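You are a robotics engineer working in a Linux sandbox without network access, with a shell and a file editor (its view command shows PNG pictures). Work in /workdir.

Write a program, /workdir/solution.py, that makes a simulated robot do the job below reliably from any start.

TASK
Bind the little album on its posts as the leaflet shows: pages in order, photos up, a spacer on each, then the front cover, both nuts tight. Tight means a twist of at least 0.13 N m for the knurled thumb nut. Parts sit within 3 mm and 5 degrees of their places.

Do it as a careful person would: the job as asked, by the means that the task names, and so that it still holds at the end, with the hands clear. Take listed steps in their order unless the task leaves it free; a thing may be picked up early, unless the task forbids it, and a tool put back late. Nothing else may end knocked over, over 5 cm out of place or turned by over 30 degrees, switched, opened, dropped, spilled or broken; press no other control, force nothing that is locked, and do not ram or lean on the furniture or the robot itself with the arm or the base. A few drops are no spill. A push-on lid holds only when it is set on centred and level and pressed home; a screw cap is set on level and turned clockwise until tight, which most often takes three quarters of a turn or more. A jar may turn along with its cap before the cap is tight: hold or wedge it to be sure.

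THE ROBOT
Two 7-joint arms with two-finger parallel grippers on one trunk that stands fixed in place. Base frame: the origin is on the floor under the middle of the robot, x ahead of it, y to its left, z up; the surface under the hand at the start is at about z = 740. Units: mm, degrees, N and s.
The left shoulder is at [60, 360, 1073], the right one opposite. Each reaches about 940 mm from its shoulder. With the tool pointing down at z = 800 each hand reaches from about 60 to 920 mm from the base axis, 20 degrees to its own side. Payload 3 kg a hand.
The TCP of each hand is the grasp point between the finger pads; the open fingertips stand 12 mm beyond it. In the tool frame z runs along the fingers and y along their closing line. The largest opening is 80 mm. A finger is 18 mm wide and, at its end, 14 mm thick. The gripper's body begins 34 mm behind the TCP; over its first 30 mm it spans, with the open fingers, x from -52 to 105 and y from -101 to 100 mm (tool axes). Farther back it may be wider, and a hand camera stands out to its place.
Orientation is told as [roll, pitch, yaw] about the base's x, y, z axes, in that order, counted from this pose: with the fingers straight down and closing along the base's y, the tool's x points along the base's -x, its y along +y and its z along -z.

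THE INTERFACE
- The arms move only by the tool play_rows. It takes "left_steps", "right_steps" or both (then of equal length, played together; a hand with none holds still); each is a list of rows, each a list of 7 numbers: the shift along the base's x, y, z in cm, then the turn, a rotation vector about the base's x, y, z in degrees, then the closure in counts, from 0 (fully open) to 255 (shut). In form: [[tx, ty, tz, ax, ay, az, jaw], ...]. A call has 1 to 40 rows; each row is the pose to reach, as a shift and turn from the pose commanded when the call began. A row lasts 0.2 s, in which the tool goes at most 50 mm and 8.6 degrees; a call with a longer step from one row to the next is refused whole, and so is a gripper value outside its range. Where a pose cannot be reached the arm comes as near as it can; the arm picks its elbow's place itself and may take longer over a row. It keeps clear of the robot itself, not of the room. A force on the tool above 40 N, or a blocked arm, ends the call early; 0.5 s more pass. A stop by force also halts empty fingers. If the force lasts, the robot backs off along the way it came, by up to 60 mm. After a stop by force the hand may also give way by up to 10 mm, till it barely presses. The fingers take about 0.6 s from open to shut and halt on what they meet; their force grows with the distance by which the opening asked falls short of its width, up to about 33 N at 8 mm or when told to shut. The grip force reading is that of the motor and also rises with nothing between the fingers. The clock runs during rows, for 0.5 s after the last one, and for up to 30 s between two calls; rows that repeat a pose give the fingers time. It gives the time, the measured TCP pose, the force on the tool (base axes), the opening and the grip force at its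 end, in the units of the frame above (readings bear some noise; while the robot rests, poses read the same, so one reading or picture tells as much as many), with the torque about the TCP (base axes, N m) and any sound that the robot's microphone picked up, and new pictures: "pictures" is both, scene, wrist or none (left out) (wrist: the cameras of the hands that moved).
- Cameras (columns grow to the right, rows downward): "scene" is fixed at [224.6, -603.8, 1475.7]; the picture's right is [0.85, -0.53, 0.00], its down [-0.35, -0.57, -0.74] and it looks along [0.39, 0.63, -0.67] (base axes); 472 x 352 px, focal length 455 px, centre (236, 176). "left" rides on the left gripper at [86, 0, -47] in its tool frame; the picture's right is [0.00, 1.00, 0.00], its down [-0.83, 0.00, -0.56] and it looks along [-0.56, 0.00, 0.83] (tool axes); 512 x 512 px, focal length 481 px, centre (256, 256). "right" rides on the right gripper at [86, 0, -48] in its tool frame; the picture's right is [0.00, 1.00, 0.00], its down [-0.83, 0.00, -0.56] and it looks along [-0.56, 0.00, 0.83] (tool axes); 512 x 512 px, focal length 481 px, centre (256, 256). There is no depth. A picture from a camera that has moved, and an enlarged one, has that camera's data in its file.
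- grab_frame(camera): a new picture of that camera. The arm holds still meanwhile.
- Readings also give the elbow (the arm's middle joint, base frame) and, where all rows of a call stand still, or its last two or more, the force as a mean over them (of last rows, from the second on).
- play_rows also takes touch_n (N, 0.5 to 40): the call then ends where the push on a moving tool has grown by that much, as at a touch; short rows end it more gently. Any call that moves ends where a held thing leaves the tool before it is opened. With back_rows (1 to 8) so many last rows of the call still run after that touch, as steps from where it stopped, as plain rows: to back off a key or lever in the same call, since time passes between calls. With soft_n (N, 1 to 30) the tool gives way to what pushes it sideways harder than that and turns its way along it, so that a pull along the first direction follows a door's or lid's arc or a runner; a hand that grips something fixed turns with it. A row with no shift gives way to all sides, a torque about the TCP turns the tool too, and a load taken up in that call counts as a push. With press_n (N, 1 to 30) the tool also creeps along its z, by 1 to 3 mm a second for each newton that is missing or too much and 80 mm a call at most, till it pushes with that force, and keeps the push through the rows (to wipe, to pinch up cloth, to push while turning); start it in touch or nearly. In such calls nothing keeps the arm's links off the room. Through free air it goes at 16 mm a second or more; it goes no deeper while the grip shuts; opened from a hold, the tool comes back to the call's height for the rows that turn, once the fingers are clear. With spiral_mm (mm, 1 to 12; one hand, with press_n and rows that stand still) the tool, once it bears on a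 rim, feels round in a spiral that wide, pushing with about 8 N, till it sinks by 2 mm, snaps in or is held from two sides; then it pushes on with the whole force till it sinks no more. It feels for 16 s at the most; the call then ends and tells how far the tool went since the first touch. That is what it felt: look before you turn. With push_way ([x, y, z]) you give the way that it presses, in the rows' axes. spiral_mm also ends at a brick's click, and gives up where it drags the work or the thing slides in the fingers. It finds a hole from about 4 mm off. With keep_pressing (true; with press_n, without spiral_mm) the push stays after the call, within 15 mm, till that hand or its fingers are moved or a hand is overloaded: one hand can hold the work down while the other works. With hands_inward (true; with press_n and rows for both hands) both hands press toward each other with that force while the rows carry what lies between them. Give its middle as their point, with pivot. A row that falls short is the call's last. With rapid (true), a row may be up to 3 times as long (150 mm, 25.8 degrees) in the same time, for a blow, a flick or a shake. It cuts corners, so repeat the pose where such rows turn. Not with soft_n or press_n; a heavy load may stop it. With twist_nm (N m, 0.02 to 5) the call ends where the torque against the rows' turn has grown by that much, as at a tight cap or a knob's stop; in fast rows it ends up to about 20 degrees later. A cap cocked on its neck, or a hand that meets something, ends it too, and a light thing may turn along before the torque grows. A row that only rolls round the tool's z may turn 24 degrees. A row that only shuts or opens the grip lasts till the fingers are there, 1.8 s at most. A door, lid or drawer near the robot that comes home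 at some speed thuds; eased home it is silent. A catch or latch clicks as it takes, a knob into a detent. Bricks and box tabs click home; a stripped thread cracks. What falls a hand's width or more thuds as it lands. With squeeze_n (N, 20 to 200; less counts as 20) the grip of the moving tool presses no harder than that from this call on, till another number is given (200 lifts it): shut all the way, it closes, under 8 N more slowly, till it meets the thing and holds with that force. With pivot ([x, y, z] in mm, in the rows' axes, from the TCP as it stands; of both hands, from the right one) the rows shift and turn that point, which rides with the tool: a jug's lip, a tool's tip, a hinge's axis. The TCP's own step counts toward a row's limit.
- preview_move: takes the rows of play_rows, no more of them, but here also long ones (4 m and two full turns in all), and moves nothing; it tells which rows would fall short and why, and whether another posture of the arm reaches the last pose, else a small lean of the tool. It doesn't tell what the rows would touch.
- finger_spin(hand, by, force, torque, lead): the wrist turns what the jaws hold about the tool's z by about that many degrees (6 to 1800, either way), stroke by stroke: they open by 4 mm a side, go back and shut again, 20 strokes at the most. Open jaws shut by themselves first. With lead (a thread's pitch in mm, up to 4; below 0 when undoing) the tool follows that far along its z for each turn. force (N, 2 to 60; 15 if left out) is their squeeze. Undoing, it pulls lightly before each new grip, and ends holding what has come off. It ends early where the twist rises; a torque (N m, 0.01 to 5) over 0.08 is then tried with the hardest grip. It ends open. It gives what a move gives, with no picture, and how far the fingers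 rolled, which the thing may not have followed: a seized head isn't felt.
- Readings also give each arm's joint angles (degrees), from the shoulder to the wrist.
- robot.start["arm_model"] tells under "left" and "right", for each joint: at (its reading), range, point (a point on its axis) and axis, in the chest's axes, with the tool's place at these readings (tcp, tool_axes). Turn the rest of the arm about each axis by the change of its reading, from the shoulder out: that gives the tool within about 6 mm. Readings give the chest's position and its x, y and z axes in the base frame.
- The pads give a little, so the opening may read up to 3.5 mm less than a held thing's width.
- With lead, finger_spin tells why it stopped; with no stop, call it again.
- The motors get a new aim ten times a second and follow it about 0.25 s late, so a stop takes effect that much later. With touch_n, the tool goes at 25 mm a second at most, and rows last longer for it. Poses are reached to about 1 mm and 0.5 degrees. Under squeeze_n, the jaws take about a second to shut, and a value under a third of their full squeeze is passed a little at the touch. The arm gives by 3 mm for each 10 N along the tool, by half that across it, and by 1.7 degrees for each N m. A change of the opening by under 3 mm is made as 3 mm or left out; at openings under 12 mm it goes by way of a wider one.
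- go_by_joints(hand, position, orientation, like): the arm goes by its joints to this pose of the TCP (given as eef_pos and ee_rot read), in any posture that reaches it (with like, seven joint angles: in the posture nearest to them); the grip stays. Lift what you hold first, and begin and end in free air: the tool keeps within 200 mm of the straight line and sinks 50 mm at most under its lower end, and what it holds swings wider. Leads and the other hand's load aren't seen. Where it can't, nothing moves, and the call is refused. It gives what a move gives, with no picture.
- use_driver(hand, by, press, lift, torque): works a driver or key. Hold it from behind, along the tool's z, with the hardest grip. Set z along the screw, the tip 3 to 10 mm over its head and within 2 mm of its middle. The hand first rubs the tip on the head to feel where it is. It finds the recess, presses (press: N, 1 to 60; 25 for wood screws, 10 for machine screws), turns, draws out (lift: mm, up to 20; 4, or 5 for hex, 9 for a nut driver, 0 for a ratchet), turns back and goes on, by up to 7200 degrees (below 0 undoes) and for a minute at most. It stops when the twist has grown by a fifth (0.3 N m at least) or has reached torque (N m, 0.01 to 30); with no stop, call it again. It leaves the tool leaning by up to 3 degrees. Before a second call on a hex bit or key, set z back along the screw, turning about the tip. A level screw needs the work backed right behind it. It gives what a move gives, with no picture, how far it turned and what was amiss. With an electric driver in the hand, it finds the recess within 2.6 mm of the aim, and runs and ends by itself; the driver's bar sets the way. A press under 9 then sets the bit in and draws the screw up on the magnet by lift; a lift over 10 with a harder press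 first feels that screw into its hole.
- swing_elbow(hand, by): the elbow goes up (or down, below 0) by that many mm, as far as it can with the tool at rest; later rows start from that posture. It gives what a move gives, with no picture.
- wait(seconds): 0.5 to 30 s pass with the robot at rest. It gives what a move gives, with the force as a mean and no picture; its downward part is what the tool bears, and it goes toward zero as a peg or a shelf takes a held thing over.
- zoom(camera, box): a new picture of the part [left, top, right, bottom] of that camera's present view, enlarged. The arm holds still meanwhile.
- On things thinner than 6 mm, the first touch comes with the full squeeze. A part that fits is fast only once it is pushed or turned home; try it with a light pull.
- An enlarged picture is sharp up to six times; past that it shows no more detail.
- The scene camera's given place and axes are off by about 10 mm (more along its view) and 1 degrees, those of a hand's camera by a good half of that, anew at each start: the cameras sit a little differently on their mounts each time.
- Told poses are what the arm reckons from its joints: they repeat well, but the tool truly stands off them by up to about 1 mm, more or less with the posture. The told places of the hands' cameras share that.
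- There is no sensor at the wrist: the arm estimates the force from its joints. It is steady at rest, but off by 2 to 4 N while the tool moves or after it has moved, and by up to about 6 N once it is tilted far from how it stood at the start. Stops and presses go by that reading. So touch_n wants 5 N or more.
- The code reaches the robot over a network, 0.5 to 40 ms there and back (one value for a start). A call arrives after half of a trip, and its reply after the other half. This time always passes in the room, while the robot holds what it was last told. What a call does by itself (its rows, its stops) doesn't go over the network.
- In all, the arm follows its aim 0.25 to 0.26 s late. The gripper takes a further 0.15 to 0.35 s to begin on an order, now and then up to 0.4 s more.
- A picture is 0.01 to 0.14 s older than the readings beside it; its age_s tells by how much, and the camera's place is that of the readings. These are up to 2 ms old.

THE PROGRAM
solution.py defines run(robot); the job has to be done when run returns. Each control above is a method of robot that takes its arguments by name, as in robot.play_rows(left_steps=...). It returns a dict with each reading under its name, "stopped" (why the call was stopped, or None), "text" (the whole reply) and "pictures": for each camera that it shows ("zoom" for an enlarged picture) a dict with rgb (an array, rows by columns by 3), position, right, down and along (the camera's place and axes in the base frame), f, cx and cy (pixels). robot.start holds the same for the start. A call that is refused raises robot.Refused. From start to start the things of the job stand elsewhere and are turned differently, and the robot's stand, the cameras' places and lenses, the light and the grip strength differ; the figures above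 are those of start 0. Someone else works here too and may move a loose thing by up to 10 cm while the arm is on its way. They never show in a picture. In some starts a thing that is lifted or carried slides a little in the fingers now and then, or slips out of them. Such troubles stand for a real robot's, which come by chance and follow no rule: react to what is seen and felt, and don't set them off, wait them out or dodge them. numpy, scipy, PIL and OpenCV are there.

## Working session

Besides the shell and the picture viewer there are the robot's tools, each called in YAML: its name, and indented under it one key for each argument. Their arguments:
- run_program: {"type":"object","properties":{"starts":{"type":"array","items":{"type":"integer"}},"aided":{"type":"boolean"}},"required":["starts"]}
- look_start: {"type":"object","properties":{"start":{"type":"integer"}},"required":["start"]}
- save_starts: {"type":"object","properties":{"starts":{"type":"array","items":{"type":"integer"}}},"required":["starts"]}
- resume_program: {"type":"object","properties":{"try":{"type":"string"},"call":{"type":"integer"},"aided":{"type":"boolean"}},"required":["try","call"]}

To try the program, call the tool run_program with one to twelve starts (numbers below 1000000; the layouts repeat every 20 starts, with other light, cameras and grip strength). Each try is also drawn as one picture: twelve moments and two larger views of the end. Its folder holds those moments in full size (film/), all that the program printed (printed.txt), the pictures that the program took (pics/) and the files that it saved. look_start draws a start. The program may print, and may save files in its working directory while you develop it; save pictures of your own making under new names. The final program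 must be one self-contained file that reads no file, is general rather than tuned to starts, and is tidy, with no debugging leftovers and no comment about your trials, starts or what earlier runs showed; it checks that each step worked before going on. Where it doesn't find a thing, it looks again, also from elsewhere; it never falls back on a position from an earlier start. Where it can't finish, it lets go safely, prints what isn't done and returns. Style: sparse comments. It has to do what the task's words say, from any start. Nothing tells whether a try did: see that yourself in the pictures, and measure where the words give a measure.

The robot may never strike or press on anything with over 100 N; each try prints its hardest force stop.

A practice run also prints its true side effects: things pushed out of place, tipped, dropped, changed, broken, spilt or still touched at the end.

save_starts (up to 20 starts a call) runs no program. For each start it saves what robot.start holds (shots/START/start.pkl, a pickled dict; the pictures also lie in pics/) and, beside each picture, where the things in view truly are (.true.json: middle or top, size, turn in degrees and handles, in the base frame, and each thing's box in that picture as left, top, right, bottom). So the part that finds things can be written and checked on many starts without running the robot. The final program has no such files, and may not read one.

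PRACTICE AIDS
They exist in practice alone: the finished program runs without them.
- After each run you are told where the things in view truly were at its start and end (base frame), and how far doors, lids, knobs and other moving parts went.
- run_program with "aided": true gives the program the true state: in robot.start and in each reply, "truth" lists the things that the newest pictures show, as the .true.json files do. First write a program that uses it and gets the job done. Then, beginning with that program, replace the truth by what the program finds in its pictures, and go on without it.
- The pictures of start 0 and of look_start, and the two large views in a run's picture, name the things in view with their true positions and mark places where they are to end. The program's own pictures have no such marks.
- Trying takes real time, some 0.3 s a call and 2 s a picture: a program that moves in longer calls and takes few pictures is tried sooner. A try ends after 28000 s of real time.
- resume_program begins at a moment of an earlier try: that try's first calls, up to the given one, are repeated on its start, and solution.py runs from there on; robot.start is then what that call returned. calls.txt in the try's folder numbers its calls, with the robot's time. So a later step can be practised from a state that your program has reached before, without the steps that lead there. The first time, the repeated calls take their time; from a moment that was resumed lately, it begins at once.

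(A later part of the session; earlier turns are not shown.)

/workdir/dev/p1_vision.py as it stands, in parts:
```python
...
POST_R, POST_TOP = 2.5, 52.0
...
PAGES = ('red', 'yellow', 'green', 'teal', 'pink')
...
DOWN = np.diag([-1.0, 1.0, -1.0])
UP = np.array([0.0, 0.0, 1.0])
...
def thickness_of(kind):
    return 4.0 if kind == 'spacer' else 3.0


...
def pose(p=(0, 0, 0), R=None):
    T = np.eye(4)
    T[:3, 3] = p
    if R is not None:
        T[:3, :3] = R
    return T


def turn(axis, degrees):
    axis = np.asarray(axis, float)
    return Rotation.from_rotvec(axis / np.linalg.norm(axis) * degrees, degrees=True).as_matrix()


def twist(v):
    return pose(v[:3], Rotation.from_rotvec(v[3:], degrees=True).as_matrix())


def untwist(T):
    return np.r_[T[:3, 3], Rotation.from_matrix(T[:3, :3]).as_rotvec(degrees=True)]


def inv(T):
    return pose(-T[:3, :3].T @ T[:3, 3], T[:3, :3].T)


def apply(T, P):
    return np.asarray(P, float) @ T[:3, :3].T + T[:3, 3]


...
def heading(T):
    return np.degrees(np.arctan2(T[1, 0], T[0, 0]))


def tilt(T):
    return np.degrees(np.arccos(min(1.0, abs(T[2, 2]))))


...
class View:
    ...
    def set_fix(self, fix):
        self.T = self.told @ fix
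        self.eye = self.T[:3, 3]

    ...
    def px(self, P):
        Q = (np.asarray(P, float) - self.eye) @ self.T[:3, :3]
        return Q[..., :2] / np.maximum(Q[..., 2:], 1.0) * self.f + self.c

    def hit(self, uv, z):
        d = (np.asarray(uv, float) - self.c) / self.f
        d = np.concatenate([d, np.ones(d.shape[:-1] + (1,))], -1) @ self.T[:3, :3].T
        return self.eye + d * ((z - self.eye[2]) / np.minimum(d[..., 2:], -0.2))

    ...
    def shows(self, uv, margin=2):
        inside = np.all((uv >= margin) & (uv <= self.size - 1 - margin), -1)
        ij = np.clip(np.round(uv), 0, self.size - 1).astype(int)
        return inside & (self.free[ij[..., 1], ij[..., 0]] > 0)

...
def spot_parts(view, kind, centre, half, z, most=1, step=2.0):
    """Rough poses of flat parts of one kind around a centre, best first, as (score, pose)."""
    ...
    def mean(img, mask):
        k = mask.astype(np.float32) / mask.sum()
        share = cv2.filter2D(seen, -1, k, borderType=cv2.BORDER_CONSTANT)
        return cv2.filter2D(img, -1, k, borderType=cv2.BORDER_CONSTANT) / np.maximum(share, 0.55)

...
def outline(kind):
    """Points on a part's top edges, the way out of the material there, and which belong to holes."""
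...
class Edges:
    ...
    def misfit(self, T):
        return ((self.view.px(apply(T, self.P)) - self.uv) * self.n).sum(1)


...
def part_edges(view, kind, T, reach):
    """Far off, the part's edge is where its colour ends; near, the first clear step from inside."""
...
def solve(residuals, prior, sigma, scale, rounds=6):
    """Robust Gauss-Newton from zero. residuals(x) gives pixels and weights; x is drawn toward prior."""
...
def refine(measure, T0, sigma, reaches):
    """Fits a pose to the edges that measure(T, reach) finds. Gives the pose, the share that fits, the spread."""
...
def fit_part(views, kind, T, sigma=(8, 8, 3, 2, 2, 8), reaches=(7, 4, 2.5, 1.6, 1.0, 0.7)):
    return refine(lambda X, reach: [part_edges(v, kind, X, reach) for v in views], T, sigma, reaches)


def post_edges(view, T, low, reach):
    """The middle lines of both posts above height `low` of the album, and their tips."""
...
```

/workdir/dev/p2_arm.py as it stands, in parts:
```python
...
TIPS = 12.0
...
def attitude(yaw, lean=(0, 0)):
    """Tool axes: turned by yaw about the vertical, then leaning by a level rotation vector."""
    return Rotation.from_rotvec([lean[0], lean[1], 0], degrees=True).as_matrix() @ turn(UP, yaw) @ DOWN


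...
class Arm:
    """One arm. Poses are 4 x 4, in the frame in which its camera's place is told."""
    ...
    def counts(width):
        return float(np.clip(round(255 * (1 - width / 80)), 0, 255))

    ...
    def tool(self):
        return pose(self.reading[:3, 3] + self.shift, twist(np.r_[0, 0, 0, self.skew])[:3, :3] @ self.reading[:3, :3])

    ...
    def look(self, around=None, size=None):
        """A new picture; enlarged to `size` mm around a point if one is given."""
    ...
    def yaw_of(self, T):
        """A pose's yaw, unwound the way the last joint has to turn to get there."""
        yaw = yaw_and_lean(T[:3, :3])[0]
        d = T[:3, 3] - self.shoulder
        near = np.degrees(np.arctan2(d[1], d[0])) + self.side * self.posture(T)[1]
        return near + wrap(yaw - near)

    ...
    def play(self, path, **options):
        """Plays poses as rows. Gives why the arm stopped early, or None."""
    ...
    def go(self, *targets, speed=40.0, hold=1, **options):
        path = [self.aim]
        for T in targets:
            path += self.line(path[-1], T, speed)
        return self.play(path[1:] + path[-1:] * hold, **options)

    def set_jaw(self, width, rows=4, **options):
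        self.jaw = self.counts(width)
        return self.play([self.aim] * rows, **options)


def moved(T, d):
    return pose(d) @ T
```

```bash
cd /workdir; cat > dev/p3_job.py <<'EOF'


TABLE_Z = 740.0
BOARD_THICK, REST_HIGH, JIG_HIGH = 14.0, 10.0, 12.0
TIPS_UNDER = 2.5


class Trouble(Exception):
    pass


class Part:
    def __init__(self, kind, T):
        self.kind, self.T = kind, T
        self.name = kind + ' page' if kind in PAGES else {'cover': 'front cover'}.get(kind, kind)


def grip_pose(kind, along, flip, lean, cant=0.0, skew=0.0):
    """The tool in a part's frame: it leans about the closing line and cants about the part's length."""
    R = turn([1, 0, 0], cant) @ turn(UP, skew) @ turn([0, 1, 0], lean) @ turn(UP, flip) @ DOWN
    t = thickness_of(kind)
    return pose(np.array([along, 0, t / 2]) - (TIPS - TIPS_UNDER - t / 2) * R[:, 2], R)


class Job:
    def __init__(self, robot):
        self.robot = robot
        self.arms = [Arm(robot, hand) for hand in ('right', 'left')]
        self.board_z = {arm: TABLE_Z + BOARD_THICK for arm in self.arms}
        self.parts, self.album = [], {}

    def overview(self, arm, y):
        arm.go(pose([520, y, 1130], attitude(0, (0, 12))))
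        view = arm.look()
        if arm.grey is None:
            arm.grey = view.grey
        return view

    def note_parts(self, view, z):
        centre = view.hit(view.c + [0, -30], z)
        for kind in PAGES + ('cover', 'spacer', 'back'):
            for score, T in spot_parts(view, kind, centre, 270, z, most=4 if kind == 'spacer' else 2, step=3.0):
                T, fit, _ = fit_part([view], kind, T, reaches=(7, 4, 2.5, 1.6, 1.0))
                log('seen', kind, round(score, 2), round(fit, 2), T[:3, 3], heading(T))
                if score > 0.55 and fit > 0.6:
                    self.seen.append((score + fit, kind, T))

    def calibrate(self, arm, target):
        """Finds how the camera sits on the hand by looking at the parts from several sides."""
        x, y = target.T[:2, 3]
        z = self.board_z[arm] + REST_HIGH
        views = []
        own = -90 * arm.side
        for yaw, back, high, pitch in ((0, -55, 160, 25), (0, -5, 130, 0), (-0.7 * own, 10, 125, 0), (own, 15, 125, 0)):
            T = pose([x, y, z + high] + attitude(yaw)[:, 0] * back, attitude(yaw, (0, pitch)))
            arm.go(T, hold=2)
            views.append(arm.look())
            dump('cal', views[-1])
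        sightings = []
        for view in views:
            for part in self.parts:
                if view.shows(view.px(apply(part.T, outline(part.kind)[0]))).mean() > 0.45:
                    T, fit, _ = fit_part([view], part.kind, part.T, (12, 12, 8, 1.5, 1.5, 3), (16, 9, 5, 2.5, 1.6, 1.0, 0.7))
                    if fit > 0.75:
                        sightings.append((part, part_edges(view, part.kind, T, 0.7)))
        parts = list({part: 0 for part, _ in sightings})

        def place(part, x):
            i = 6 + 4 * parts.index(part)
            return pose(part.T[:3, 3] + x[i:i + 3], turn(UP, heading(part.T) + x[i + 3]))

        def residuals(x):
            for view in views:
                view.set_fix(twist(x[:6]))
            return (np.concatenate([e.misfit(place(part, x)) for part, e in sightings]),
                    np.concatenate([e.w for _, e in sightings]))

        sigma = np.r_[8, 8, 8, 1, 1, 1, [20, 20, 20, 5] * len(parts)]
        x0 = solve(residuals, np.zeros(len(sigma)), sigma, 30, 4)[0]
        x, spread = solve(lambda v: residuals(x0 + v), -x0, sigma, 1.2)
        x = x + x0
        r = residuals(x)[0]
        arm.fix = twist(x[:6])
        self.board_z[arm] = place(target, x)[2, 3] - REST_HIGH
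        log('calib', arm.hand, x[:6], spread[:6], np.median(np.abs(r)), len(sightings), [(p.kind, place(p, x)[:3, 3]) for p in parts])

    def find_posts(self, arm, T):
        views = []
        own = -90 * arm.side
        for yaw, offset in ((0, (-45, 0)), (own, (-25, -arm.side * 10))):
            arm.go(pose(T[:3, 3] + [*offset, 110], attitude(yaw)), hold=2)
            views.append(arm.look())
            dump('posts', views[-1])
        T = pose([*T[:2, 3], self.board_z[arm] + JIG_HIGH], turn(UP, heading(T)))
        T = fit_part(views, 'back', T, (12, 12, 0.1, 0.01, 0.01, 3), (14, 7, 4, 2.5))[0]
        T, fit, spread = refine(lambda X, reach: [post_edges(v, X, 3, reach) for v in views], T,
                                (3, 3, 0.01, 0.01, 0.01, 2), (3, 1.6, 1.0, 0.7))
        log('album', arm.hand, T[:3, 3], heading(T), fit, spread)
        self.album[arm] = T
EOF
cat > dev/debug.py <<'EOF'


import pickle as _pickle
np.set_printoptions(precision=2, suppress=True, linewidth=220)
_n = [0]
def log(*a):
    print(*[round(float(x), 2) if isinstance(x, (float, np.floating)) else x for x in a], flush=True)
def dump(name, view, **extra):
    _n[0] += 1
    d = dict(view.__dict__); d['img'] = np.clip(view.img, 0, 400).astype(np.float16)
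    _pickle.dump((d, extra), open(f'v{_n[0]:03d}_{name}.pkl', 'wb'))
EOF
cat > dev/x1.py <<'EOF'


def run(robot):
    job = Job(robot); job.seen = []
    R, L = job.arms
    z = 764
    job.note_parts(job.overview(L, 200), z)
    L.go(pose([450, 450, 1050], attitude(0)))
    job.note_parts(job.overview(R, -80), z)
    job.note_parts(job.overview(R, -360), z)
    for s, kind, T in sorted(job.seen, key=lambda s: -s[0]):
        if all(np.linalg.norm(T[:2, 3] - p.T[:2, 3]) > 30 for p in job.parts):
            job.parts.append(Part(kind, T))
    log([(p.kind, p.T[:3, 3]) for p in job.parts])
    back = [p for p in job.parts if p.kind == 'back'][0]; job.parts.remove(back)
    red = [p for p in job.parts if p.kind == 'red'][0]
    job.calibrate(R, red)
    if np.cos(np.radians(heading(back.T) + 90)) < 0: back.T = back.T @ pose(R=turn(UP, 180))
    job.find_posts(R, back.T)
    A = job.album[R]
    G = grip_pose('red', 0, 180, 0)
    log('yaw', R.yaw_of(red.T @ G))
    if R.yaw_of(red.T @ G) < 0: G = grip_pose('red', 0, 0, 0)
    R.jaw = R.counts(74)
    R.go(moved(red.T @ G, [0, 0, 80]))
    v = R.look(); T, fit, sp = fit_part([v], 'red', red.T, reaches=(12, 7, 4, 2.5, 1.6, 1, .7)); log(T[:3, 3], heading(T), tilt(T), fit, sp)
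    R.go(moved(T @ G, [0, 0, 18]))
    v = R.look(); dump('pre', v); T, fit, sp = fit_part([v], 'red', T); log(T[:3, 3], heading(T), tilt(T), fit, sp)
    T = pose(T[:3, 3], turn(UP, heading(T)))
    log(R.go(T @ G, speed=8, touch_n=8), R.tool[:3, 3], (T @ G)[:3, 3])
    R.set_jaw(0, 5); log('width', R.width, R.reply['right_grip_force'], R.force)
    def held(H):
        v = R.look(); dump('held', v)
        T, fit, sp = fit_part([v], 'red', v.tool @ H, sigma=(6, 3, 3, 3, 6, 3)); H = inv(v.tool) @ T
        log('held', untwist(G @ H), fit, sp, R.width); return H
    H = held(inv(G))
    R.go(moved(R.aim, [0, 0, 75]), speed=20); H = held(H)
    goal = A @ pose([0, 0, POST_TOP + 2.5])
    def err():
        X = inv(goal) @ R.tool @ H
        return untwist(X), [np.linalg.norm(apply(X, [s * 50, 20, 0])[:2] - [s * 50, 20]).round(2) for s in (-1, 1)]
    tgt = goal @ inv(H)
    R.go(moved(tgt, [0, 0, 12])); H = held(H); tgt = goal @ inv(H)
    for rep in range(3):
        c = tgt
        R.go(moved(c, [20 * (rep - 1), -30, 12])); R.go(moved(c, [0, 0, 12]))
        for k in range(3):
            R.go(moved(c, [0, 0, 10]), hold=0); R.go(c, speed=4); log('plain', rep, k, *err())
            c = tgt @ inv(R.tool) @ c
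    for rep in range(3):
        c = tgt
        R.go(moved(c, [20 * (rep - 1), -30, 12])); R.go(moved(c, [0, 0, 12]))
        for k in range(3):
            off = lambda a, h: moved(c @ twist(np.array([3, 3, 0, 1, 1, 1.5]) * a), [0, 0, h])
            R.play([off(1, 12)] * 2 + [off(.5, 11), off(0, 10), off(0, 7), off(0, 4), off(0, 2), c, c]); log('side', rep, k, *err())
            c = tgt @ inv(R.tool) @ c
    for rep in range(3):
        c = tgt
        R.go(moved(c, [20 * (rep - 1), -30, 12])); R.go(moved(c, [0, 0, 12]))
        for k in range(3):
            off = lambda a, h: moved(c @ twist(np.array([1.5, 1.5, 0, .7, .7, 1]) * a), [0, 0, h])
            R.play([off(a, 9) for a in (1, 1, -.8, -.8, .6, .6, -.45, -.45, .3, .3, -.2, -.2, 0)] + [off(0, 7), off(0, 4), off(0, 2), c, c]); log('dither', rep, k, *err())
            c = tgt @ inv(R.tool) @ c
    c = R.aim
    H = held(H); log(*err())
    for d in (3, 6, 10, 20, 30, 40, 46):
        st = R.go(moved(c, [0, 0, -d]), speed=4, touch_n=6); log(d, st, *err(), R.force)
        if d in (3, 10, 46): H = held(H)
        if st: break
    R.set_jaw(66); v = R.look(); dump('rel', v)
    R.go(moved(R.aim, [0, 0, 70])); v = R.look(); dump('after', v)
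    T, fit, sp = fit_part([v], 'red', A @ pose([0, 0, 3])); log(untwist(inv(A) @ T), fit, sp)
EOF
cat dev/p1_vision.py dev/debug.py dev/p2_arm.py dev/p3_job.py dev/x1.py > solution.py
```

```text
(no output)
```

run_program:
  starts: [0,3]

```text
start 0: the program ran to its end; ended at 172 s after 99 calls; force stops 0; side effects: none; picture: runs/007_start0/film.png
truly, at the start (base frame, mm): red album page middle [645.0, -180.0, 767.0], turned -90.0 degrees; spacer strip middle [705.0, 355.0, 766.0], turned 0.0 degrees; yellow album page middle [535.0, 240.0, 767.0], turned -90.0 degrees; spacer strip middle [705.0, 410.0, 766.0], turned 0.0 degrees; green album page middle [755.0, 240.0, 767.0], turned -90.0 degrees; spacer strip middle [705.0, -295.0, 766.0], turned 0.0 degrees; teal album page middle [535.0, -180.0, 767.0], turned -90.0 degrees; spacer strip middle [705.0, -350.0, 766.0], turned 0.0 degrees; pink album page middle [645.0, 240.0, 767.0], turned -90.0 degrees; spacer strip middle [515.0, 30.0, 766.0], turned -90.0 degrees; front cover middle [755.0, -180.0, 766.0], turned -90.0 degrees; knurled thumb nut middle [574.0, 81.0, 759.0], turned -144.0 degrees; knurled thumb nut middle [580.0, -5.0, 759.0], turned -90.0 degrees; back cover middle [685.0, 30.0, 792.0], turned -90.0 degrees; grey project board middle [645.0, 30.0, 755.0], turned -90.0 degrees; red twine middle [762.0, 512.0, 745.0]
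truly, at the end (base frame, mm): red album page middle [618.0, 17.0, 757.0], turned -90.0 degrees; spacer strip middle [705.0, 355.0, 766.0], turned 0.0 degrees; yellow album page middle [535.0, 240.0, 767.0], turned -90.0 degrees; spacer strip middle [705.0, 410.0, 766.0], turned 0.0 degrees; green album page middle [755.0, 240.0, 767.0], turned -90.0 degrees; spacer strip middle [705.0, -295.0, 766.0], turned 0.0 degrees; teal album page middle [535.0, -180.0, 767.0], turned -90.0 degrees; spacer strip middle [705.0, -350.0, 766.0], turned 0.0 degrees; pink album page middle [645.0, 240.0, 767.0], turned -90.0 degrees; spacer strip middle [515.0, 30.0, 766.0], turned -90.0 degrees; front cover middle [755.0, -180.0, 766.0], turned -90.0 degrees; knurled thumb nut middle [574.0, 81.0, 759.0], turned -144.0 degrees; knurled thumb nut middle [580.0, -5.0, 759.0], turned -90.0 degrees; back cover middle [685.0, 30.0, 792.0], turned -90.0 degrees; grey project board middle [645.0, 30.0, 755.0], turned -90.0 degrees; album leaflet middle [979.0, 56.0, 873.0], turned -83.0 degrees
  0.22  0.35  0.13 -0.14] [np.float64(0.15), np.float64(0.1)]
side 1 0 [ 0.03  0.09 -0.08  0.15 -0.27 -0.04] [np.float64(0.14), np.float64(0.07)]
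side 1 1 [-0.13 -0.49 -0.17 -0.35  0.13  0.06] [np.float64(0.56), np.float64(0.47)]
side 1 2 [-0.02  0.17  0.22  0.05  0.03  0.06] [np.float64(0.13), np.float64(0.22)]
side 2 0 [-0.13 -0.03  0.23  0.05  0.13  0.06] [np.float64(0.17), np.float64(0.16)]
side 2 1 [ 0.13 -0.04 -0.08 -0.05 -0.27  0.06] [np.float64(0.15), np.float64(0.11)]
side 2 2 [-0.27  0.04  0.03 -0.15  0.33 -0.14] [np.float64(0.27), np.float64(0.24)]
dither 0 0 [ 0.45 -0.16 -0.07 -0.15  0.23  0.16] [np.float64(0.49), np.float64(0.4)]
dither 0 1 [-0.49  0.14  0.42 -0.15 -0.17 -0.14] [np.float64(0.51), np.float64(0.44)]
dither 0 2 [ 0.6   0.28  0.12  0.05 -0.07 -0.04] [np.float64(0.69), np.float64(0.66)]
dither 1 0 [ 0.2  -0.73  0.22  0.05 -0.07  0.26] [np.float64(0.96), np.float64(0.52)]
dither 1 1 [-0.2   0.57  0.02  0.05 -0.07 -0.24] [np.float64(0.8), np.float64(0.38)]
dither 1 2 [ 0.36 -0.06  0.03 -0.15  0.13 -0.14] [np.float64(0.42), np.float64(0.45)]
dither 2 0 [-0.48 -0.64 -0.08 -0.05 -0.17 -0.24] [np.float64(0.59), np.float64(0.94)]
dither 2 1 [-0.37  0.4   0.13  0.25  0.33  0.16] [np.float64(0.5), np.float64(0.69)]
dither 2 2 [ 0.11 -0.01 -0.38 -0.45 -0.17 -0.04] [np.float64(0.13), np.float64(0.14)]
held [-0.78 -3.04  1.87 -0.72 -3.7  -1.41] 0.12 [6.   1.71 2.57 2.93 3.78 2.35] 0.0
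[-0.08 -2.9   1.43 -1.22 -3.86 -1.51] [np.float64(1.73), np.float64(4.2)]
3 None [ 0.12 -3.1  -1.17 -1.22 -3.86 -1.51] [np.float64(1.99), np.float64(4.42)] [-0.1 -0.3  0.5]
held [-1.03 -3.56  2.23 -0.87 -3.67 -1.35] 0.13 [2.34 1.7  2.52 2.93 3.54 2.24] 0.0
6 None [-0.21 -3.41 -3.78 -1.38 -3.83 -1.46] [np.float64(2.24), np.float64(4.66)] [-0.1 -0.5  1.1]
10 None [-0.41 -3.83 -7.57 -1.48 -3.83 -1.45] [np.float64(2.63), np.float64(5.06)] [ 0.  -0.1  1.1]
held [-1.12 -4.91  3.16 -1.26 -3.63 -1.35] 0.11 [6.   1.78 2.54 2.92 3.67 2.4 ] 0.0
20 None [ -0.08  -4.88 -16.3   -1.74  -3.79  -1.46] [np.float64(3.71), np.float64(6.13)] [-0.3 -0.8  1. ]
30 None [ -0.38  -4.98 -27.    -1.74  -3.79  -1.46] [np.float64(3.78), np.float64(6.22)] [-1.6  0.   0.9]
40 None [ -0.48  -4.98 -36.8   -1.74  -3.79  -1.46] [np.float64(3.77), np.float64(6.22)] [-1.5  0.   0.3]
46 None [ -0.28  -5.18 -42.7   -1.74  -3.79  -1.46] [np.float64(3.99), np.float64(6.42)] [-1.8 -0.3 -0.2]
held [-1.12 -4.91  3.16 -1.26 -3.63 -1.35] 0.0 [6. 3. 3. 3. 6. 3.] 0.0
[0. 0. 3. 0. 0. 0.] 0.0 [8. 8. 3. 2. 2. 8.]

start 3: the program ran to its end; ended at 171 s after 99 calls; force stops 0; side effects: none; picture: runs/007_start3/film.png
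truly, at the start (base frame, mm): red album page middle [545.0, -280.0, 767.0], turned -90.0 degrees; spacer strip middle [605.0, 255.0, 766.0], turned 0.0 degrees; yellow album page middle [435.0, 140.0, 767.0], turned -90.0 degrees; spacer strip middle [605.0, 310.0, 766.0], turned 0.0 degrees; green album page middle [655.0, 140.0, 767.0], turned -90.0 degrees; spacer strip middle [605.0, -395.0, 766.0], turned 0.0 degrees; teal album page middle [435.0, -280.0, 767.0], turned -90.0 degrees; spacer strip middle [605.0, -450.0, 766.0], turned 0.0 degrees; pink album page middle [545.0, 140.0, 767.0], turned -90.0 degrees; spacer strip middle [415.0, -70.0, 766.0], turned -90.0 degrees; front cover middle [655.0, -280.0, 766.0], turned -90.0 degrees; knurled thumb nut middle [469.0, -25.0, 759.0], turned -79.0 degrees; knurled thumb nut middle [480.0, -105.0, 759.0], turned -90.0 degrees; red twine middle [662.0, 412.0, 745.0]; back cover middle [585.0, -70.0, 792.0], turned -90.0 degrees; grey project board middle [545.0, -70.0, 755.0], turned -90.0 degrees
truly, at the end (base frame, mm): red album page middle [586.0, -69.0, 773.0], turned -90.0 degrees; spacer strip middle [605.0, 255.0, 766.0], turned 0.0 degrees; yellow album page middle [435.0, 140.0, 767.0], turned -90.0 degrees; spacer strip middle [605.0, 310.0, 766.0], turned 0.0 degrees; green album page middle [655.0, 140.0, 767.0], turned -90.0 degrees; spacer strip middle [605.0, -395.0, 766.0], turned 0.0 degrees; teal album page middle [435.0, -280.0, 767.0], turned -90.0 degrees; spacer strip middle [605.0, -450.0, 766.0], turned 0.0 degrees; pink album page middle [545.0, 140.0, 767.0], turned -90.0 degrees; spacer strip middle [415.0, -70.0, 766.0], turned -90.0 degrees; knurled thumb nut middle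 [469.0, -25.0, 759.0], turned -79.0 degrees; knurled thumb nut middle [480.0, -105.0, 759.0], turned -90.0 degrees; back cover middle [586.0, -70.0, 792.0], turned -90.0 degrees; grey project board middle [545.0, -70.0, 755.0], turned -90.0 degrees; album leaflet middle [844.0, -101.0, 873.0], turned -87.0 degrees; red twine middle [662.0, 412.0, 745.0]
64(0.52)]
side 1 0 [-0.22  0.27  0.33  0.14 -0.07 -0.23] [np.float64(0.49), np.float64(0.15)]
side 1 1 [ 0.2  -0.13 -0.07  0.14 -0.17  0.17] [np.float64(0.31), np.float64(0.14)]
side 1 2 [-0.43  0.14 -0.07 -0.06  0.03  0.06] [np.float64(0.46), np.float64(0.5)]
side 2 0 [-0.7   0.07  0.23  0.14 -0.17 -0.13] [np.float64(0.68), np.float64(0.66)]
side 2 1 [ 0.27  0.35 -0.07  0.04  0.03 -0.03] [np.float64(0.47), np.float64(0.43)]
side 2 2 [ 0.36  0.17  0.43  0.14  0.03 -0.13] [np.float64(0.5), np.float64(0.41)]
dither 0 0 [-0.78  0.64  0.23 -0.06 -0.27  0.06] [np.float64(0.99), np.float64(1.07)]
dither 0 1 [ 0.02 -0.23  0.13  0.14  0.33 -0.23] [np.float64(0.1), np.float64(0.45)]
dither 0 2 [ 0.43  0.04  0.03 -0.06 -0.37 -0.04] [np.float64(0.45), np.float64(0.44)]
dither 1 0 [-0.42  0.62  0.83 -0.16 -0.07 -0.24] [np.float64(0.89), np.float64(0.54)]
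dither 1 1 [-0.14 -0.45 -0.67  0.04  0.13  0.37] [np.float64(0.81), np.float64(0.3)]
dither 1 2 [-0.12  0.49  0.73  0.24 -0.07 -0.23] [np.float64(0.69), np.float64(0.28)]
dither 2 0 [-0.5   0.42  0.63 -0.16 -0.17  0.16] [np.float64(0.62), np.float64(0.79)]
dither 2 1 [-0.02  0.22  0.12  0.44 -0.07 -0.43] [np.float64(0.61), np.float64(0.21)]
dither 2 2 [-0.48  0.41 -0.57 -0.26  0.33  0.36] [np.float64(0.61), np.float64(0.94)]
held [ 0.22 -0.69  0.39  1.07  0.28  0.  ] 0.73 [0.14 0.16 0.36 0.53 0.4  0.19] 56.9
[-0.38  0.4  -0.56 -0.23  0.32  0.38] [np.float64(0.51), np.float64(0.9)]
3 None [ 0.02 -0.8  -3.06 -0.23  0.32  0.38] [np.float64(1.13), np.float64(0.48)] [ 0.5  0.  -0.7]
held [ 0.13 -0.67  0.38  0.92  0.26  0.02] 0.73 [0.14 0.15 0.34 0.5  0.39 0.19] 56.9
6 None [ 0.07 -0.49 -6.15 -0.38  0.3   0.4 ] [np.float64(0.85), np.float64(0.16)] [ 0.2 -1.3 -0.4]
10 None [ -0.13   0.31 -10.35  -0.38   0.3    0.4 ] [np.float64(0.27), np.float64(0.71)] [-1.8 -0.5 -0.7]
held [ 0.3  -0.57  0.44  0.37  0.34  0.01] 0.69 [0.13 0.16 0.35 0.56 0.38 0.18] 56.9
20 None [  0.39   0.06 -20.26  -0.92   0.38   0.39] [np.float64(0.38), np.float64(0.47)] [ 0.1 -1.7 -1.1]
30 None [  0.19   0.06 -29.86  -0.92   0.38   0.39] [np.float64(0.29), np.float64(0.4)] [ 1.1  0.8 -0.8]
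40 None [ -0.41   0.16 -40.06  -0.92   0.38   0.39] [np.float64(0.58), np.float64(0.74)] [ 0.2 -1.1  0.6]
46 None [ -0.11  -0.34 -46.26  -0.92   0.38   0.39] [np.float64(0.73), np.float64(0.25)] [-1.6 -0.8 -1.1]
held [-0.24 -0.4   0.53 -0.17  0.38 -0.1 ] 0.69 [0.13 0.2  0.49 0.58 0.5  0.25] 56.9
[-0.64  0.39  3.95  0.7   0.08  0.32] 0.79 [0.18 0.08 0.26 1.03 0.27 0.09]
```

```bash
cd /workdir; cat dev/p1_vision.py
```

```text
import numpy as np
import cv2
from scipy.spatial.transform import Rotation

# Part frame: origin under the middle, x along the length, y toward the holes, z up. Sizes in mm.
LENGTH, HOLE_X, HOLE_R = 148.0, 50.0, 3.3
POST_R, POST_TOP = 2.5, 52.0
NUT_R, NUT_H = 9.0, 11.0
PAGES = ('red', 'yellow', 'green', 'teal', 'pink')
# log(R/G), log(B/G) after balancing on the grey board
TINT = {'red': (0.88, 0.02), 'yellow': (0.27, -1.02), 'green': (-0.49, -0.54), 'teal': (-0.63, 0.01),
        'pink': (0.44, 0.12), 'spacer': (0.31, -0.39), 'cover': (-0.24, 0.38), 'back': (-0.24, 0.38),
        'nut': (0.25, -0.95)}
DOWN = np.diag([-1.0, 1.0, -1.0])
UP = np.array([0.0, 0.0, 1.0])


def width_of(kind):
    return 18.0 if kind == 'spacer' else 58.0


def thickness_of(kind):
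    return 4.0 if kind == 'spacer' else 3.0


def hole_y(kind):
    return 0.0 if kind == 'spacer' else 20.0


def pose(p=(0, 0, 0), R=None):
    T = np.eye(4)
    T[:3, 3] = p
    if R is not None:
        T[:3, :3] = R
    return T


def turn(axis, degrees):
    axis = np.asarray(axis, float)
    return Rotation.from_rotvec(axis / np.linalg.norm(axis) * degrees, degrees=True).as_matrix()


def twist(v):
    return pose(v[:3], Rotation.from_rotvec(v[3:], degrees=True).as_matrix())


def untwist(T):
    return np.r_[T[:3, 3], Rotation.from_matrix(T[:3, :3]).as_rotvec(degrees=True)]


def inv(T):
    return pose(-T[:3, :3].T @ T[:3, 3], T[:3, :3].T)


def apply(T, P):
    return np.asarray(P, float) @ T[:3, :3].T + T[:3, 3]


def unit(v):
    v = np.asarray(v, float)
    return v / (np.linalg.norm(v, axis=-1, keepdims=True) + 1e-12)


def heading(T):
    return np.degrees(np.arctan2(T[1, 0], T[0, 0]))


def tilt(T):
    return np.degrees(np.arccos(min(1.0, abs(T[2, 2]))))


def wrap(degrees):
    return (degrees + 180.0) % 360.0 - 180.0


def chroma(rgb):
    c = np.log(np.maximum(rgb, 0) + 4.0)
    return np.stack([c[..., 0] - c[..., 1], c[..., 2] - c[..., 1]], -1)


def likeness(rgb, kind):
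    c = chroma(rgb)
    t = np.array(TINT[kind]) * 0.95
    size = np.linalg.norm(t)
    along = c @ t / size
    across = np.abs(c[..., 0] * t[1] - c[..., 1] * t[0]) / size
    strong = np.clip((along / size - 0.3) / 0.35, 0, 1)
    if kind not in ('red', 'yellow', 'nut'):
        strong = strong * np.clip(((3.2 if kind in ('cover', 'back') else 2.2) - along / size) / 0.5, 0, 1)
    return (strong * np.exp(-(across / (0.04 + 0.26 * np.abs(along))) ** 4)).astype(np.float32)


def board_grey(rgb, guess=None):
    """The board's colour in a picture: the bluest of the big dull patches, or the one nearest a guess."""
    px = cv2.resize(rgb, (96, 96), interpolation=cv2.INTER_AREA).reshape(-1, 3)
    px = px[(px.min(1) > 35) & (px.max(1) < 254)]
    if len(px) < 200:
        return np.zeros(2) if guess is None else guess
    c = chroma(px)
    count, edges, _ = np.histogram2d(c[:, 0], c[:, 1], bins=90, range=[[-0.45, 0.45]] * 2)
    count = cv2.GaussianBlur(count, (0, 0), 1.5)
    peaks = (edges[:-1] + 0.005)[np.argwhere((count == cv2.dilate(count, np.ones((5, 5)))) & (count > 0))]
    share = np.array([(np.linalg.norm(c - p, axis=1) < 0.04).mean() for p in peaks])
    if guess is None:
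        ok = (share > 0.06) & (peaks[:, 1] < 0.25) & (peaks[:, 0] > -0.2)
        rank = peaks[:, 1] - peaks[:, 0] + 0.2 * share
    else:
        off = np.linalg.norm(peaks - guess, axis=1)
        ok = (share > 0.02) & (off < 0.13)
        rank = 0.15 * share - off
    if not ok.any():
        return np.zeros(2) if guess is None else guess
    best = peaks[ok][np.argmax(rank[ok])]
    return c[np.linalg.norm(c - best, axis=1) < 0.04].mean(0)


class View:
    """One picture with its camera. `fix` corrects the told camera pose."""

    def __init__(self, pic, fix=None, grey=None, fingers=None):
        u, _, vt = np.linalg.svd(np.column_stack([pic['right'], pic['down'], pic['along']]))
        self.told = pose(pic['position'], u @ vt)
        self.f, self.c = float(pic['f']), np.array([pic['cx'], pic['cy']], float) - 0.5
        rgb = pic['rgb'].astype(np.float32)
        self.grey = board_grey(rgb, grey)
        gain = np.exp([-self.grey[0], 0.0, -self.grey[1]]).astype(np.float32)
        self.img = cv2.GaussianBlur(rgb * gain, (0, 0), 0.7)
        self.size = np.array(rgb.shape[1::-1])
        self.free = np.ones(rgb.shape[:2], np.uint8)
        self.set_fix(np.eye(4) if fix is None else fix)
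        for corners in fingers or ():
            self.cover_up(corners)

    def set_fix(self, fix):
        self.T = self.told @ fix
        self.eye = self.T[:3, 3]

    def cover_up(self, corners):
        uv = np.clip(self.px(corners), -5000, 5000).astype(np.int32)
        cv2.fillConvexPoly(self.free, cv2.convexHull(uv), 0)

    def depth(self, P):
        return (np.asarray(P) - self.eye) @ self.T[:3, 2]

    def px(self, P):
        Q = (np.asarray(P, float) - self.eye) @ self.T[:3, :3]
        return Q[..., :2] / np.maximum(Q[..., 2:], 1.0) * self.f + self.c

    def hit(self, uv, z):
        d = (np.asarray(uv, float) - self.c) / self.f
        d = np.concatenate([d, np.ones(d.shape[:-1] + (1,))], -1) @ self.T[:3, :3].T
        return self.eye + d * ((z - self.eye[2]) / np.minimum(d[..., 2:], -0.2))

    def at(self, uv):
        m = np.clip(uv, -10, 4000).astype(np.float32).reshape(-1, uv.shape[-2], 2)
        return cv2.remap(self.img, m, None, cv2.INTER_LINEAR, borderMode=cv2.BORDER_REPLICATE).reshape(
            uv.shape[:-1] + (3,))

    def shows(self, uv, margin=2):
        inside = np.all((uv >= margin) & (uv <= self.size - 1 - margin), -1)
        ij = np.clip(np.round(uv), 0, self.size - 1).astype(int)
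        return inside & (self.free[ij[..., 1], ij[..., 0]] > 0)

    def plan(self, centre, half, z, step):
        """The picture laid flat on the plane at height z: points, colours and where they are seen."""
        g = np.arange(-round(half / step), round(half / step) + 1) * step
        P = np.stack(np.meshgrid(centre[0] + g, centre[1] + g, [z], indexing='ij'), -1)[:, :, 0]
        uv = self.px(P)
        return P, self.at(uv), self.shows(uv) & (self.depth(P) > 20)


def stencil(kind, x, y):
    """Masks in the part frame: bare face, pictured face, and the ring around the part."""
    out = np.maximum(np.abs(x) - LENGTH / 2, np.abs(y) - width_of(kind) / 2)
    ring = (out > 3) & (out < 12)
    if kind in PAGES:
        marked = (np.abs(x) < 66) & (y > -24) & (y < 5)
        bare = (out < -1) & ((y > 10) | (np.abs(x) > 69))
    elif kind == 'cover':
        marked = (np.abs(x) < 42) & (y > -19) & (y < 3)
        bare = (out < -1) & ((np.abs(x) > 47) | (y > 8) | (y < -23))
    else:
        marked = np.zeros(x.shape, bool)
        bare = out < -1
    return bare, marked, ring


def spot_parts(view, kind, centre, half, z, most=1, step=2.0):
    """Rough poses of flat parts of one kind around a centre, best first, as (score, pose)."""
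    top = z + thickness_of(kind)
    P, rgb, seen = view.plan(centre, half + 88, top, step)
    seen = seen.astype(np.float32)
    like = likeness(rgb, kind) * seen
    if like.sum() * step ** 2 < 300:
        return []
    c = chroma(rgb)
    if kind in PAGES:
        mark = np.clip((c[..., 1] - c[..., 0] - 0.2) / 0.3, 0, 1).astype(np.float32) * seen * (1 - like)
    else:
        mark = seen - like
    n = int(92 / step)
    gx, gy = np.meshgrid(*[np.arange(-n, n + 1) * step] * 2, indexing='ij')
    best = np.full(seen.shape, -1.0, np.float32)
    best_angle = np.zeros(seen.shape, np.float32)

    def mean(img, mask):
        k = mask.astype(np.float32) / mask.sum()
        share = cv2.filter2D(seen, -1, k, borderType=cv2.BORDER_CONSTANT)
        return cv2.filter2D(img, -1, k, borderType=cv2.BORDER_CONSTANT) / np.maximum(share, 0.55)

    for angle in np.arange(-180, 0 if kind in ('spacer', 'back') else 180, 5.0):
        ca, sa = np.cos(np.radians(angle)), np.sin(np.radians(angle))
        bare, marked, ring = stencil(kind, gx * ca + gy * sa, gy * ca - gx * sa)
        score = mean(like, bare)
        if marked.any():
            score = score * (0.45 + 0.55 * np.minimum(mean(mark, marked) / 0.6, 1))
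        score = score - 1.3 * mean(like, ring)
        better = score > best
        best[better], best_angle[better] = score[better], angle
    best[np.abs(P[..., :2] - np.asarray(centre)[:2]).max(-1) > half] = -1
    found = []
    while len(found) < most and best.max() > 0.3:
        i = np.unravel_index(np.argmax(best), best.shape)
        T = pose([P[i][0], P[i][1], z], turn(UP, best_angle[i]))
        found.append((float(best[i]), T))
        local = apply(inv(T), P)
        best[(np.abs(local[..., 0]) < 110) & (np.abs(local[..., 1]) < width_of(kind))] = -1
    return found


def outline(kind):
    """Points on a part's top edges, the way out of the material there, and which belong to holes."""
    a, b = LENGTH / 2, width_of(kind) / 2
    P, N = [], []
    for s in (-1, 1):
        P += [(x, s * b) for x in np.arange(-a + 2, a - 1, 3.0)]
        N += [(0, s)] * (len(P) - len(N))
        P += [(s * a, y) for y in np.arange(-b + 2, b - 1, 2.0)]
        N += [(s, 0)] * (len(P) - len(N))
    sides = len(P)
    for s in (-1, 1) if kind != 'back' else ():
        for t in np.arange(24) * np.pi / 12:
            P.append((s * HOLE_X + HOLE_R * np.cos(t), hole_y(kind) + HOLE_R * np.sin(t)))
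            N.append((-np.cos(t), -np.sin(t)))
    n = len(P)
    return np.c_[P, np.full(n, thickness_of(kind))], np.c_[N, np.zeros(n)], np.arange(n) >= sides


class Edges:
    """Measured edge points: model points P, pixels uv, normals n in the picture and weights w."""

    def __init__(self, view, P, uv, n, w, tried):
        self.view, self.P, self.uv, self.n, self.w, self.tried = view, P, uv, n, w, tried

    def misfit(self, T):
        return ((self.view.px(apply(T, self.P)) - self.uv) * self.n).sum(1)


def profiles(view, T, P, N, along, reach):
    """Colours along the picture normals of model edge points, within `reach` mm to both sides."""
    W = apply(T, P)
    uv = view.px(W)
    t = unit(view.px(W + 0.1 * along @ T[:3, :3].T) - uv)
    n = np.c_[t[:, 1], -t[:, 0]]
    out = ((view.px(W + 0.1 * N @ T[:3, :3].T) - uv) * n).sum(1) * 10
    n *= np.where(out < 0, -1, 1)[:, None]
    half = np.maximum(np.abs(out) * reach, 3.0)
    ok = view.shows(uv - n * half[:, None]) & view.shows(uv + n * half[:, None]) & (view.depth(W) > 20)
    steps = int(np.ceil(2 * half[ok].max())) + 4 if ok.any() else 5
    s = np.arange(-steps, steps + 1) * 0.5
    line = uv[:, None] + n[:, None] * s[None, :, None]
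    colours = sum(view.at(line + k * t[:, None]) for k in (-1.0, 0.0, 1.0)) / 3
    return uv, n, s, colours, np.abs(s)[None] <= half[:, None], ok


def peak(g, i):
    rows = np.arange(len(g))
    i = np.clip(i, 1, g.shape[1] - 2)
    a, b, c = g[rows, i - 1], g[rows, i], g[rows, i + 1]
    return i + np.clip(0.5 * (a - c) / np.minimum(a - 2 * b + c, -1e-6), -1, 1)


def slope(colours):
    d = np.zeros_like(colours)
    d[:, 2:-2] = colours[:, 4:] - colours[:, :-4]
    return d


def part_edges(view, kind, T, reach):
    """Far off, the part's edge is where its colour ends; near, the first clear step from inside."""
    P, N, hole = outline(kind)
    eye = apply(inv(T), view.eye)
    facing = (((eye - P) * N).sum(1) > 0) & ~hole
    rough = reach > 2
    if rough:
        P[facing, 2] = 0
    uv, n, s, colours, within, ok = profiles(view, T, P, N, np.cross(N, UP), reach)
    like = likeness(colours, kind)
    rows = np.arange(len(P))
    if rough:
        k = 9
        total = np.pad(np.cumsum(like, 1), ((0, 0), (k, k)), mode='edge')
        g = (2 * total[:, k:-k] - total[:, :-2 * k] - total[:, 2 * k:]) / k * within
        i = g.argmax(1)
        ok &= ~hole
        good = g[rows, i] > 0.35
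    else:
        g = np.linalg.norm(slope(colours), axis=2)
        top = (g >= np.roll(g, 1, 1)) & (g > np.roll(g, -1, 1)) & within & (np.roll(like, 6, 1) > 0.25)
        strong = top & (g > np.maximum(0.4 * (g * top).max(1, keepdims=True), 7.0))
        i = strong.argmax(1)
        good = strong.any(1)
    uv = uv + n * (s[0] + 0.5 * peak(g, i))[:, None]
    w = np.where(facing & (not rough), 0.25, 1.0)
    keep = ok & good
    return Edges(view, P[keep], uv[keep], n[keep], w[keep], ok.sum())


def solve(residuals, prior, sigma, scale, rounds=6):
    """Robust Gauss-Newton from zero. residuals(x) gives pixels and weights; x is drawn toward prior."""
    x = np.zeros(len(sigma))
    for _ in range(rounds):
        r, w = residuals(x)
        J = np.column_stack([(residuals(x + 1e-3 * e)[0] - r) * 1e3 for e in np.eye(len(x))])
        w = w / (1 + (r / scale) ** 2) ** 2 / 2.0 ** 2
        H = J.T @ (J * w[:, None]) + np.diag(1 / sigma ** 2)
        x = x - np.linalg.solve(H, J.T @ (w * r) + (x - prior) / sigma ** 2)
    return x, np.sqrt(np.diag(np.linalg.inv(H)))


def stack_up(edges, T):
    return np.concatenate([e.misfit(T) for e in edges]), np.concatenate([e.w for e in edges])


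def refine(measure, T0, sigma, reaches):
    """Fits a pose to the edges that measure(T, reach) finds. Gives the pose, the share that fits, the spread."""
    T, sigma = T0, np.array(sigma, float)
    for reach in reaches:
        edges = measure(T, reach)
        if sum(len(e.P) for e in edges) < 12:
            return T, 0.0, sigma
        zoom = np.mean([e.view.f / max(e.view.depth(T[:3, 3]), 50) for e in edges])
        x, spread = solve(lambda v: stack_up(edges, T @ twist(v)), untwist(inv(T) @ T0), sigma,
                          max(1.2, 0.7 * reach * zoom))
        T = T @ twist(x)
    fits = np.abs(stack_up(edges, T)[0]) < max(1.0, 0.3 * zoom)
    return T, fits.sum() / max(30, sum(e.tried for e in edges)), spread


def fit_part(views, kind, T, sigma=(8, 8, 3, 2, 2, 8), reaches=(7, 4, 2.5, 1.6, 1.0, 0.7)):
    return refine(lambda X, reach: [part_edges(v, kind, X, reach) for v in views], T, sigma, reaches)


def post_edges(view, T, low, reach):
    """The middle lines of both posts above height `low` of the album, and their tips."""
    eye = apply(inv(T), view.eye)
    parts = []
    for x in (-HOLE_X, HOLE_X):
        z = np.arange(low + 1.5, POST_TOP - 2, 1.0)
        P = np.c_[np.full(len(z), x), np.full(len(z), hole_y('back')), z]
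        if len(z) < 3 or np.hypot(*(P[0] - eye)[:2]) < 25:
            continue
        side = np.tile(unit(np.cross(UP, P[0] - eye)), (len(z), 1))
        uv, n, s, colours, within, ok = profiles(view, T, P, side, np.tile(UP, (len(z), 1)), reach + POST_R + 0.5)
        if not ok.any():
            continue
        W = apply(T, P)
        r = 2 * np.abs(((view.px(W + POST_R * side @ T[:3, :3].T) - uv) * n).sum(1))
        g = np.minimum(np.linalg.norm(slope(colours), axis=2), 60)
        brass = likeness(colours, 'nut')
        k = np.arange(len(s))
        score = np.zeros_like(g)
        for i in np.flatnonzero(ok):
            a, b = np.interp(k - r[i], k, g[i]), np.interp(k + r[i], k, g[i])
            body = np.convolve(brass[i], np.ones(2 * int(r[i]) + 1) / (2 * int(r[i]) + 1), 'full')[int(r[i]):][:len(k)]
            score[i] = (np.sqrt(a * b) + 0.15 * (a + b)) * body * (np.abs(s) <= np.abs(s[within[i]]).max() - r[i] / 2 + 1)
        i = score.argmax(1)
        keep = ok & (score.max(1) > 6)
        uv = uv + n * (s[0] + 0.5 * peak(score, i))[:, None]
        parts.append((P[keep], uv[keep], n[keep], ok.sum()))
    if not parts:
        return Edges(view, np.zeros((0, 3)), np.zeros((0, 2)), np.zeros((0, 2)), np.zeros(0), 0)
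    P, uv, n = (np.concatenate([p[k] for p in parts]) for k in range(3))
    return Edges(view, P, uv, n, np.ones(len(P)), sum(p[3] for p in parts))
```

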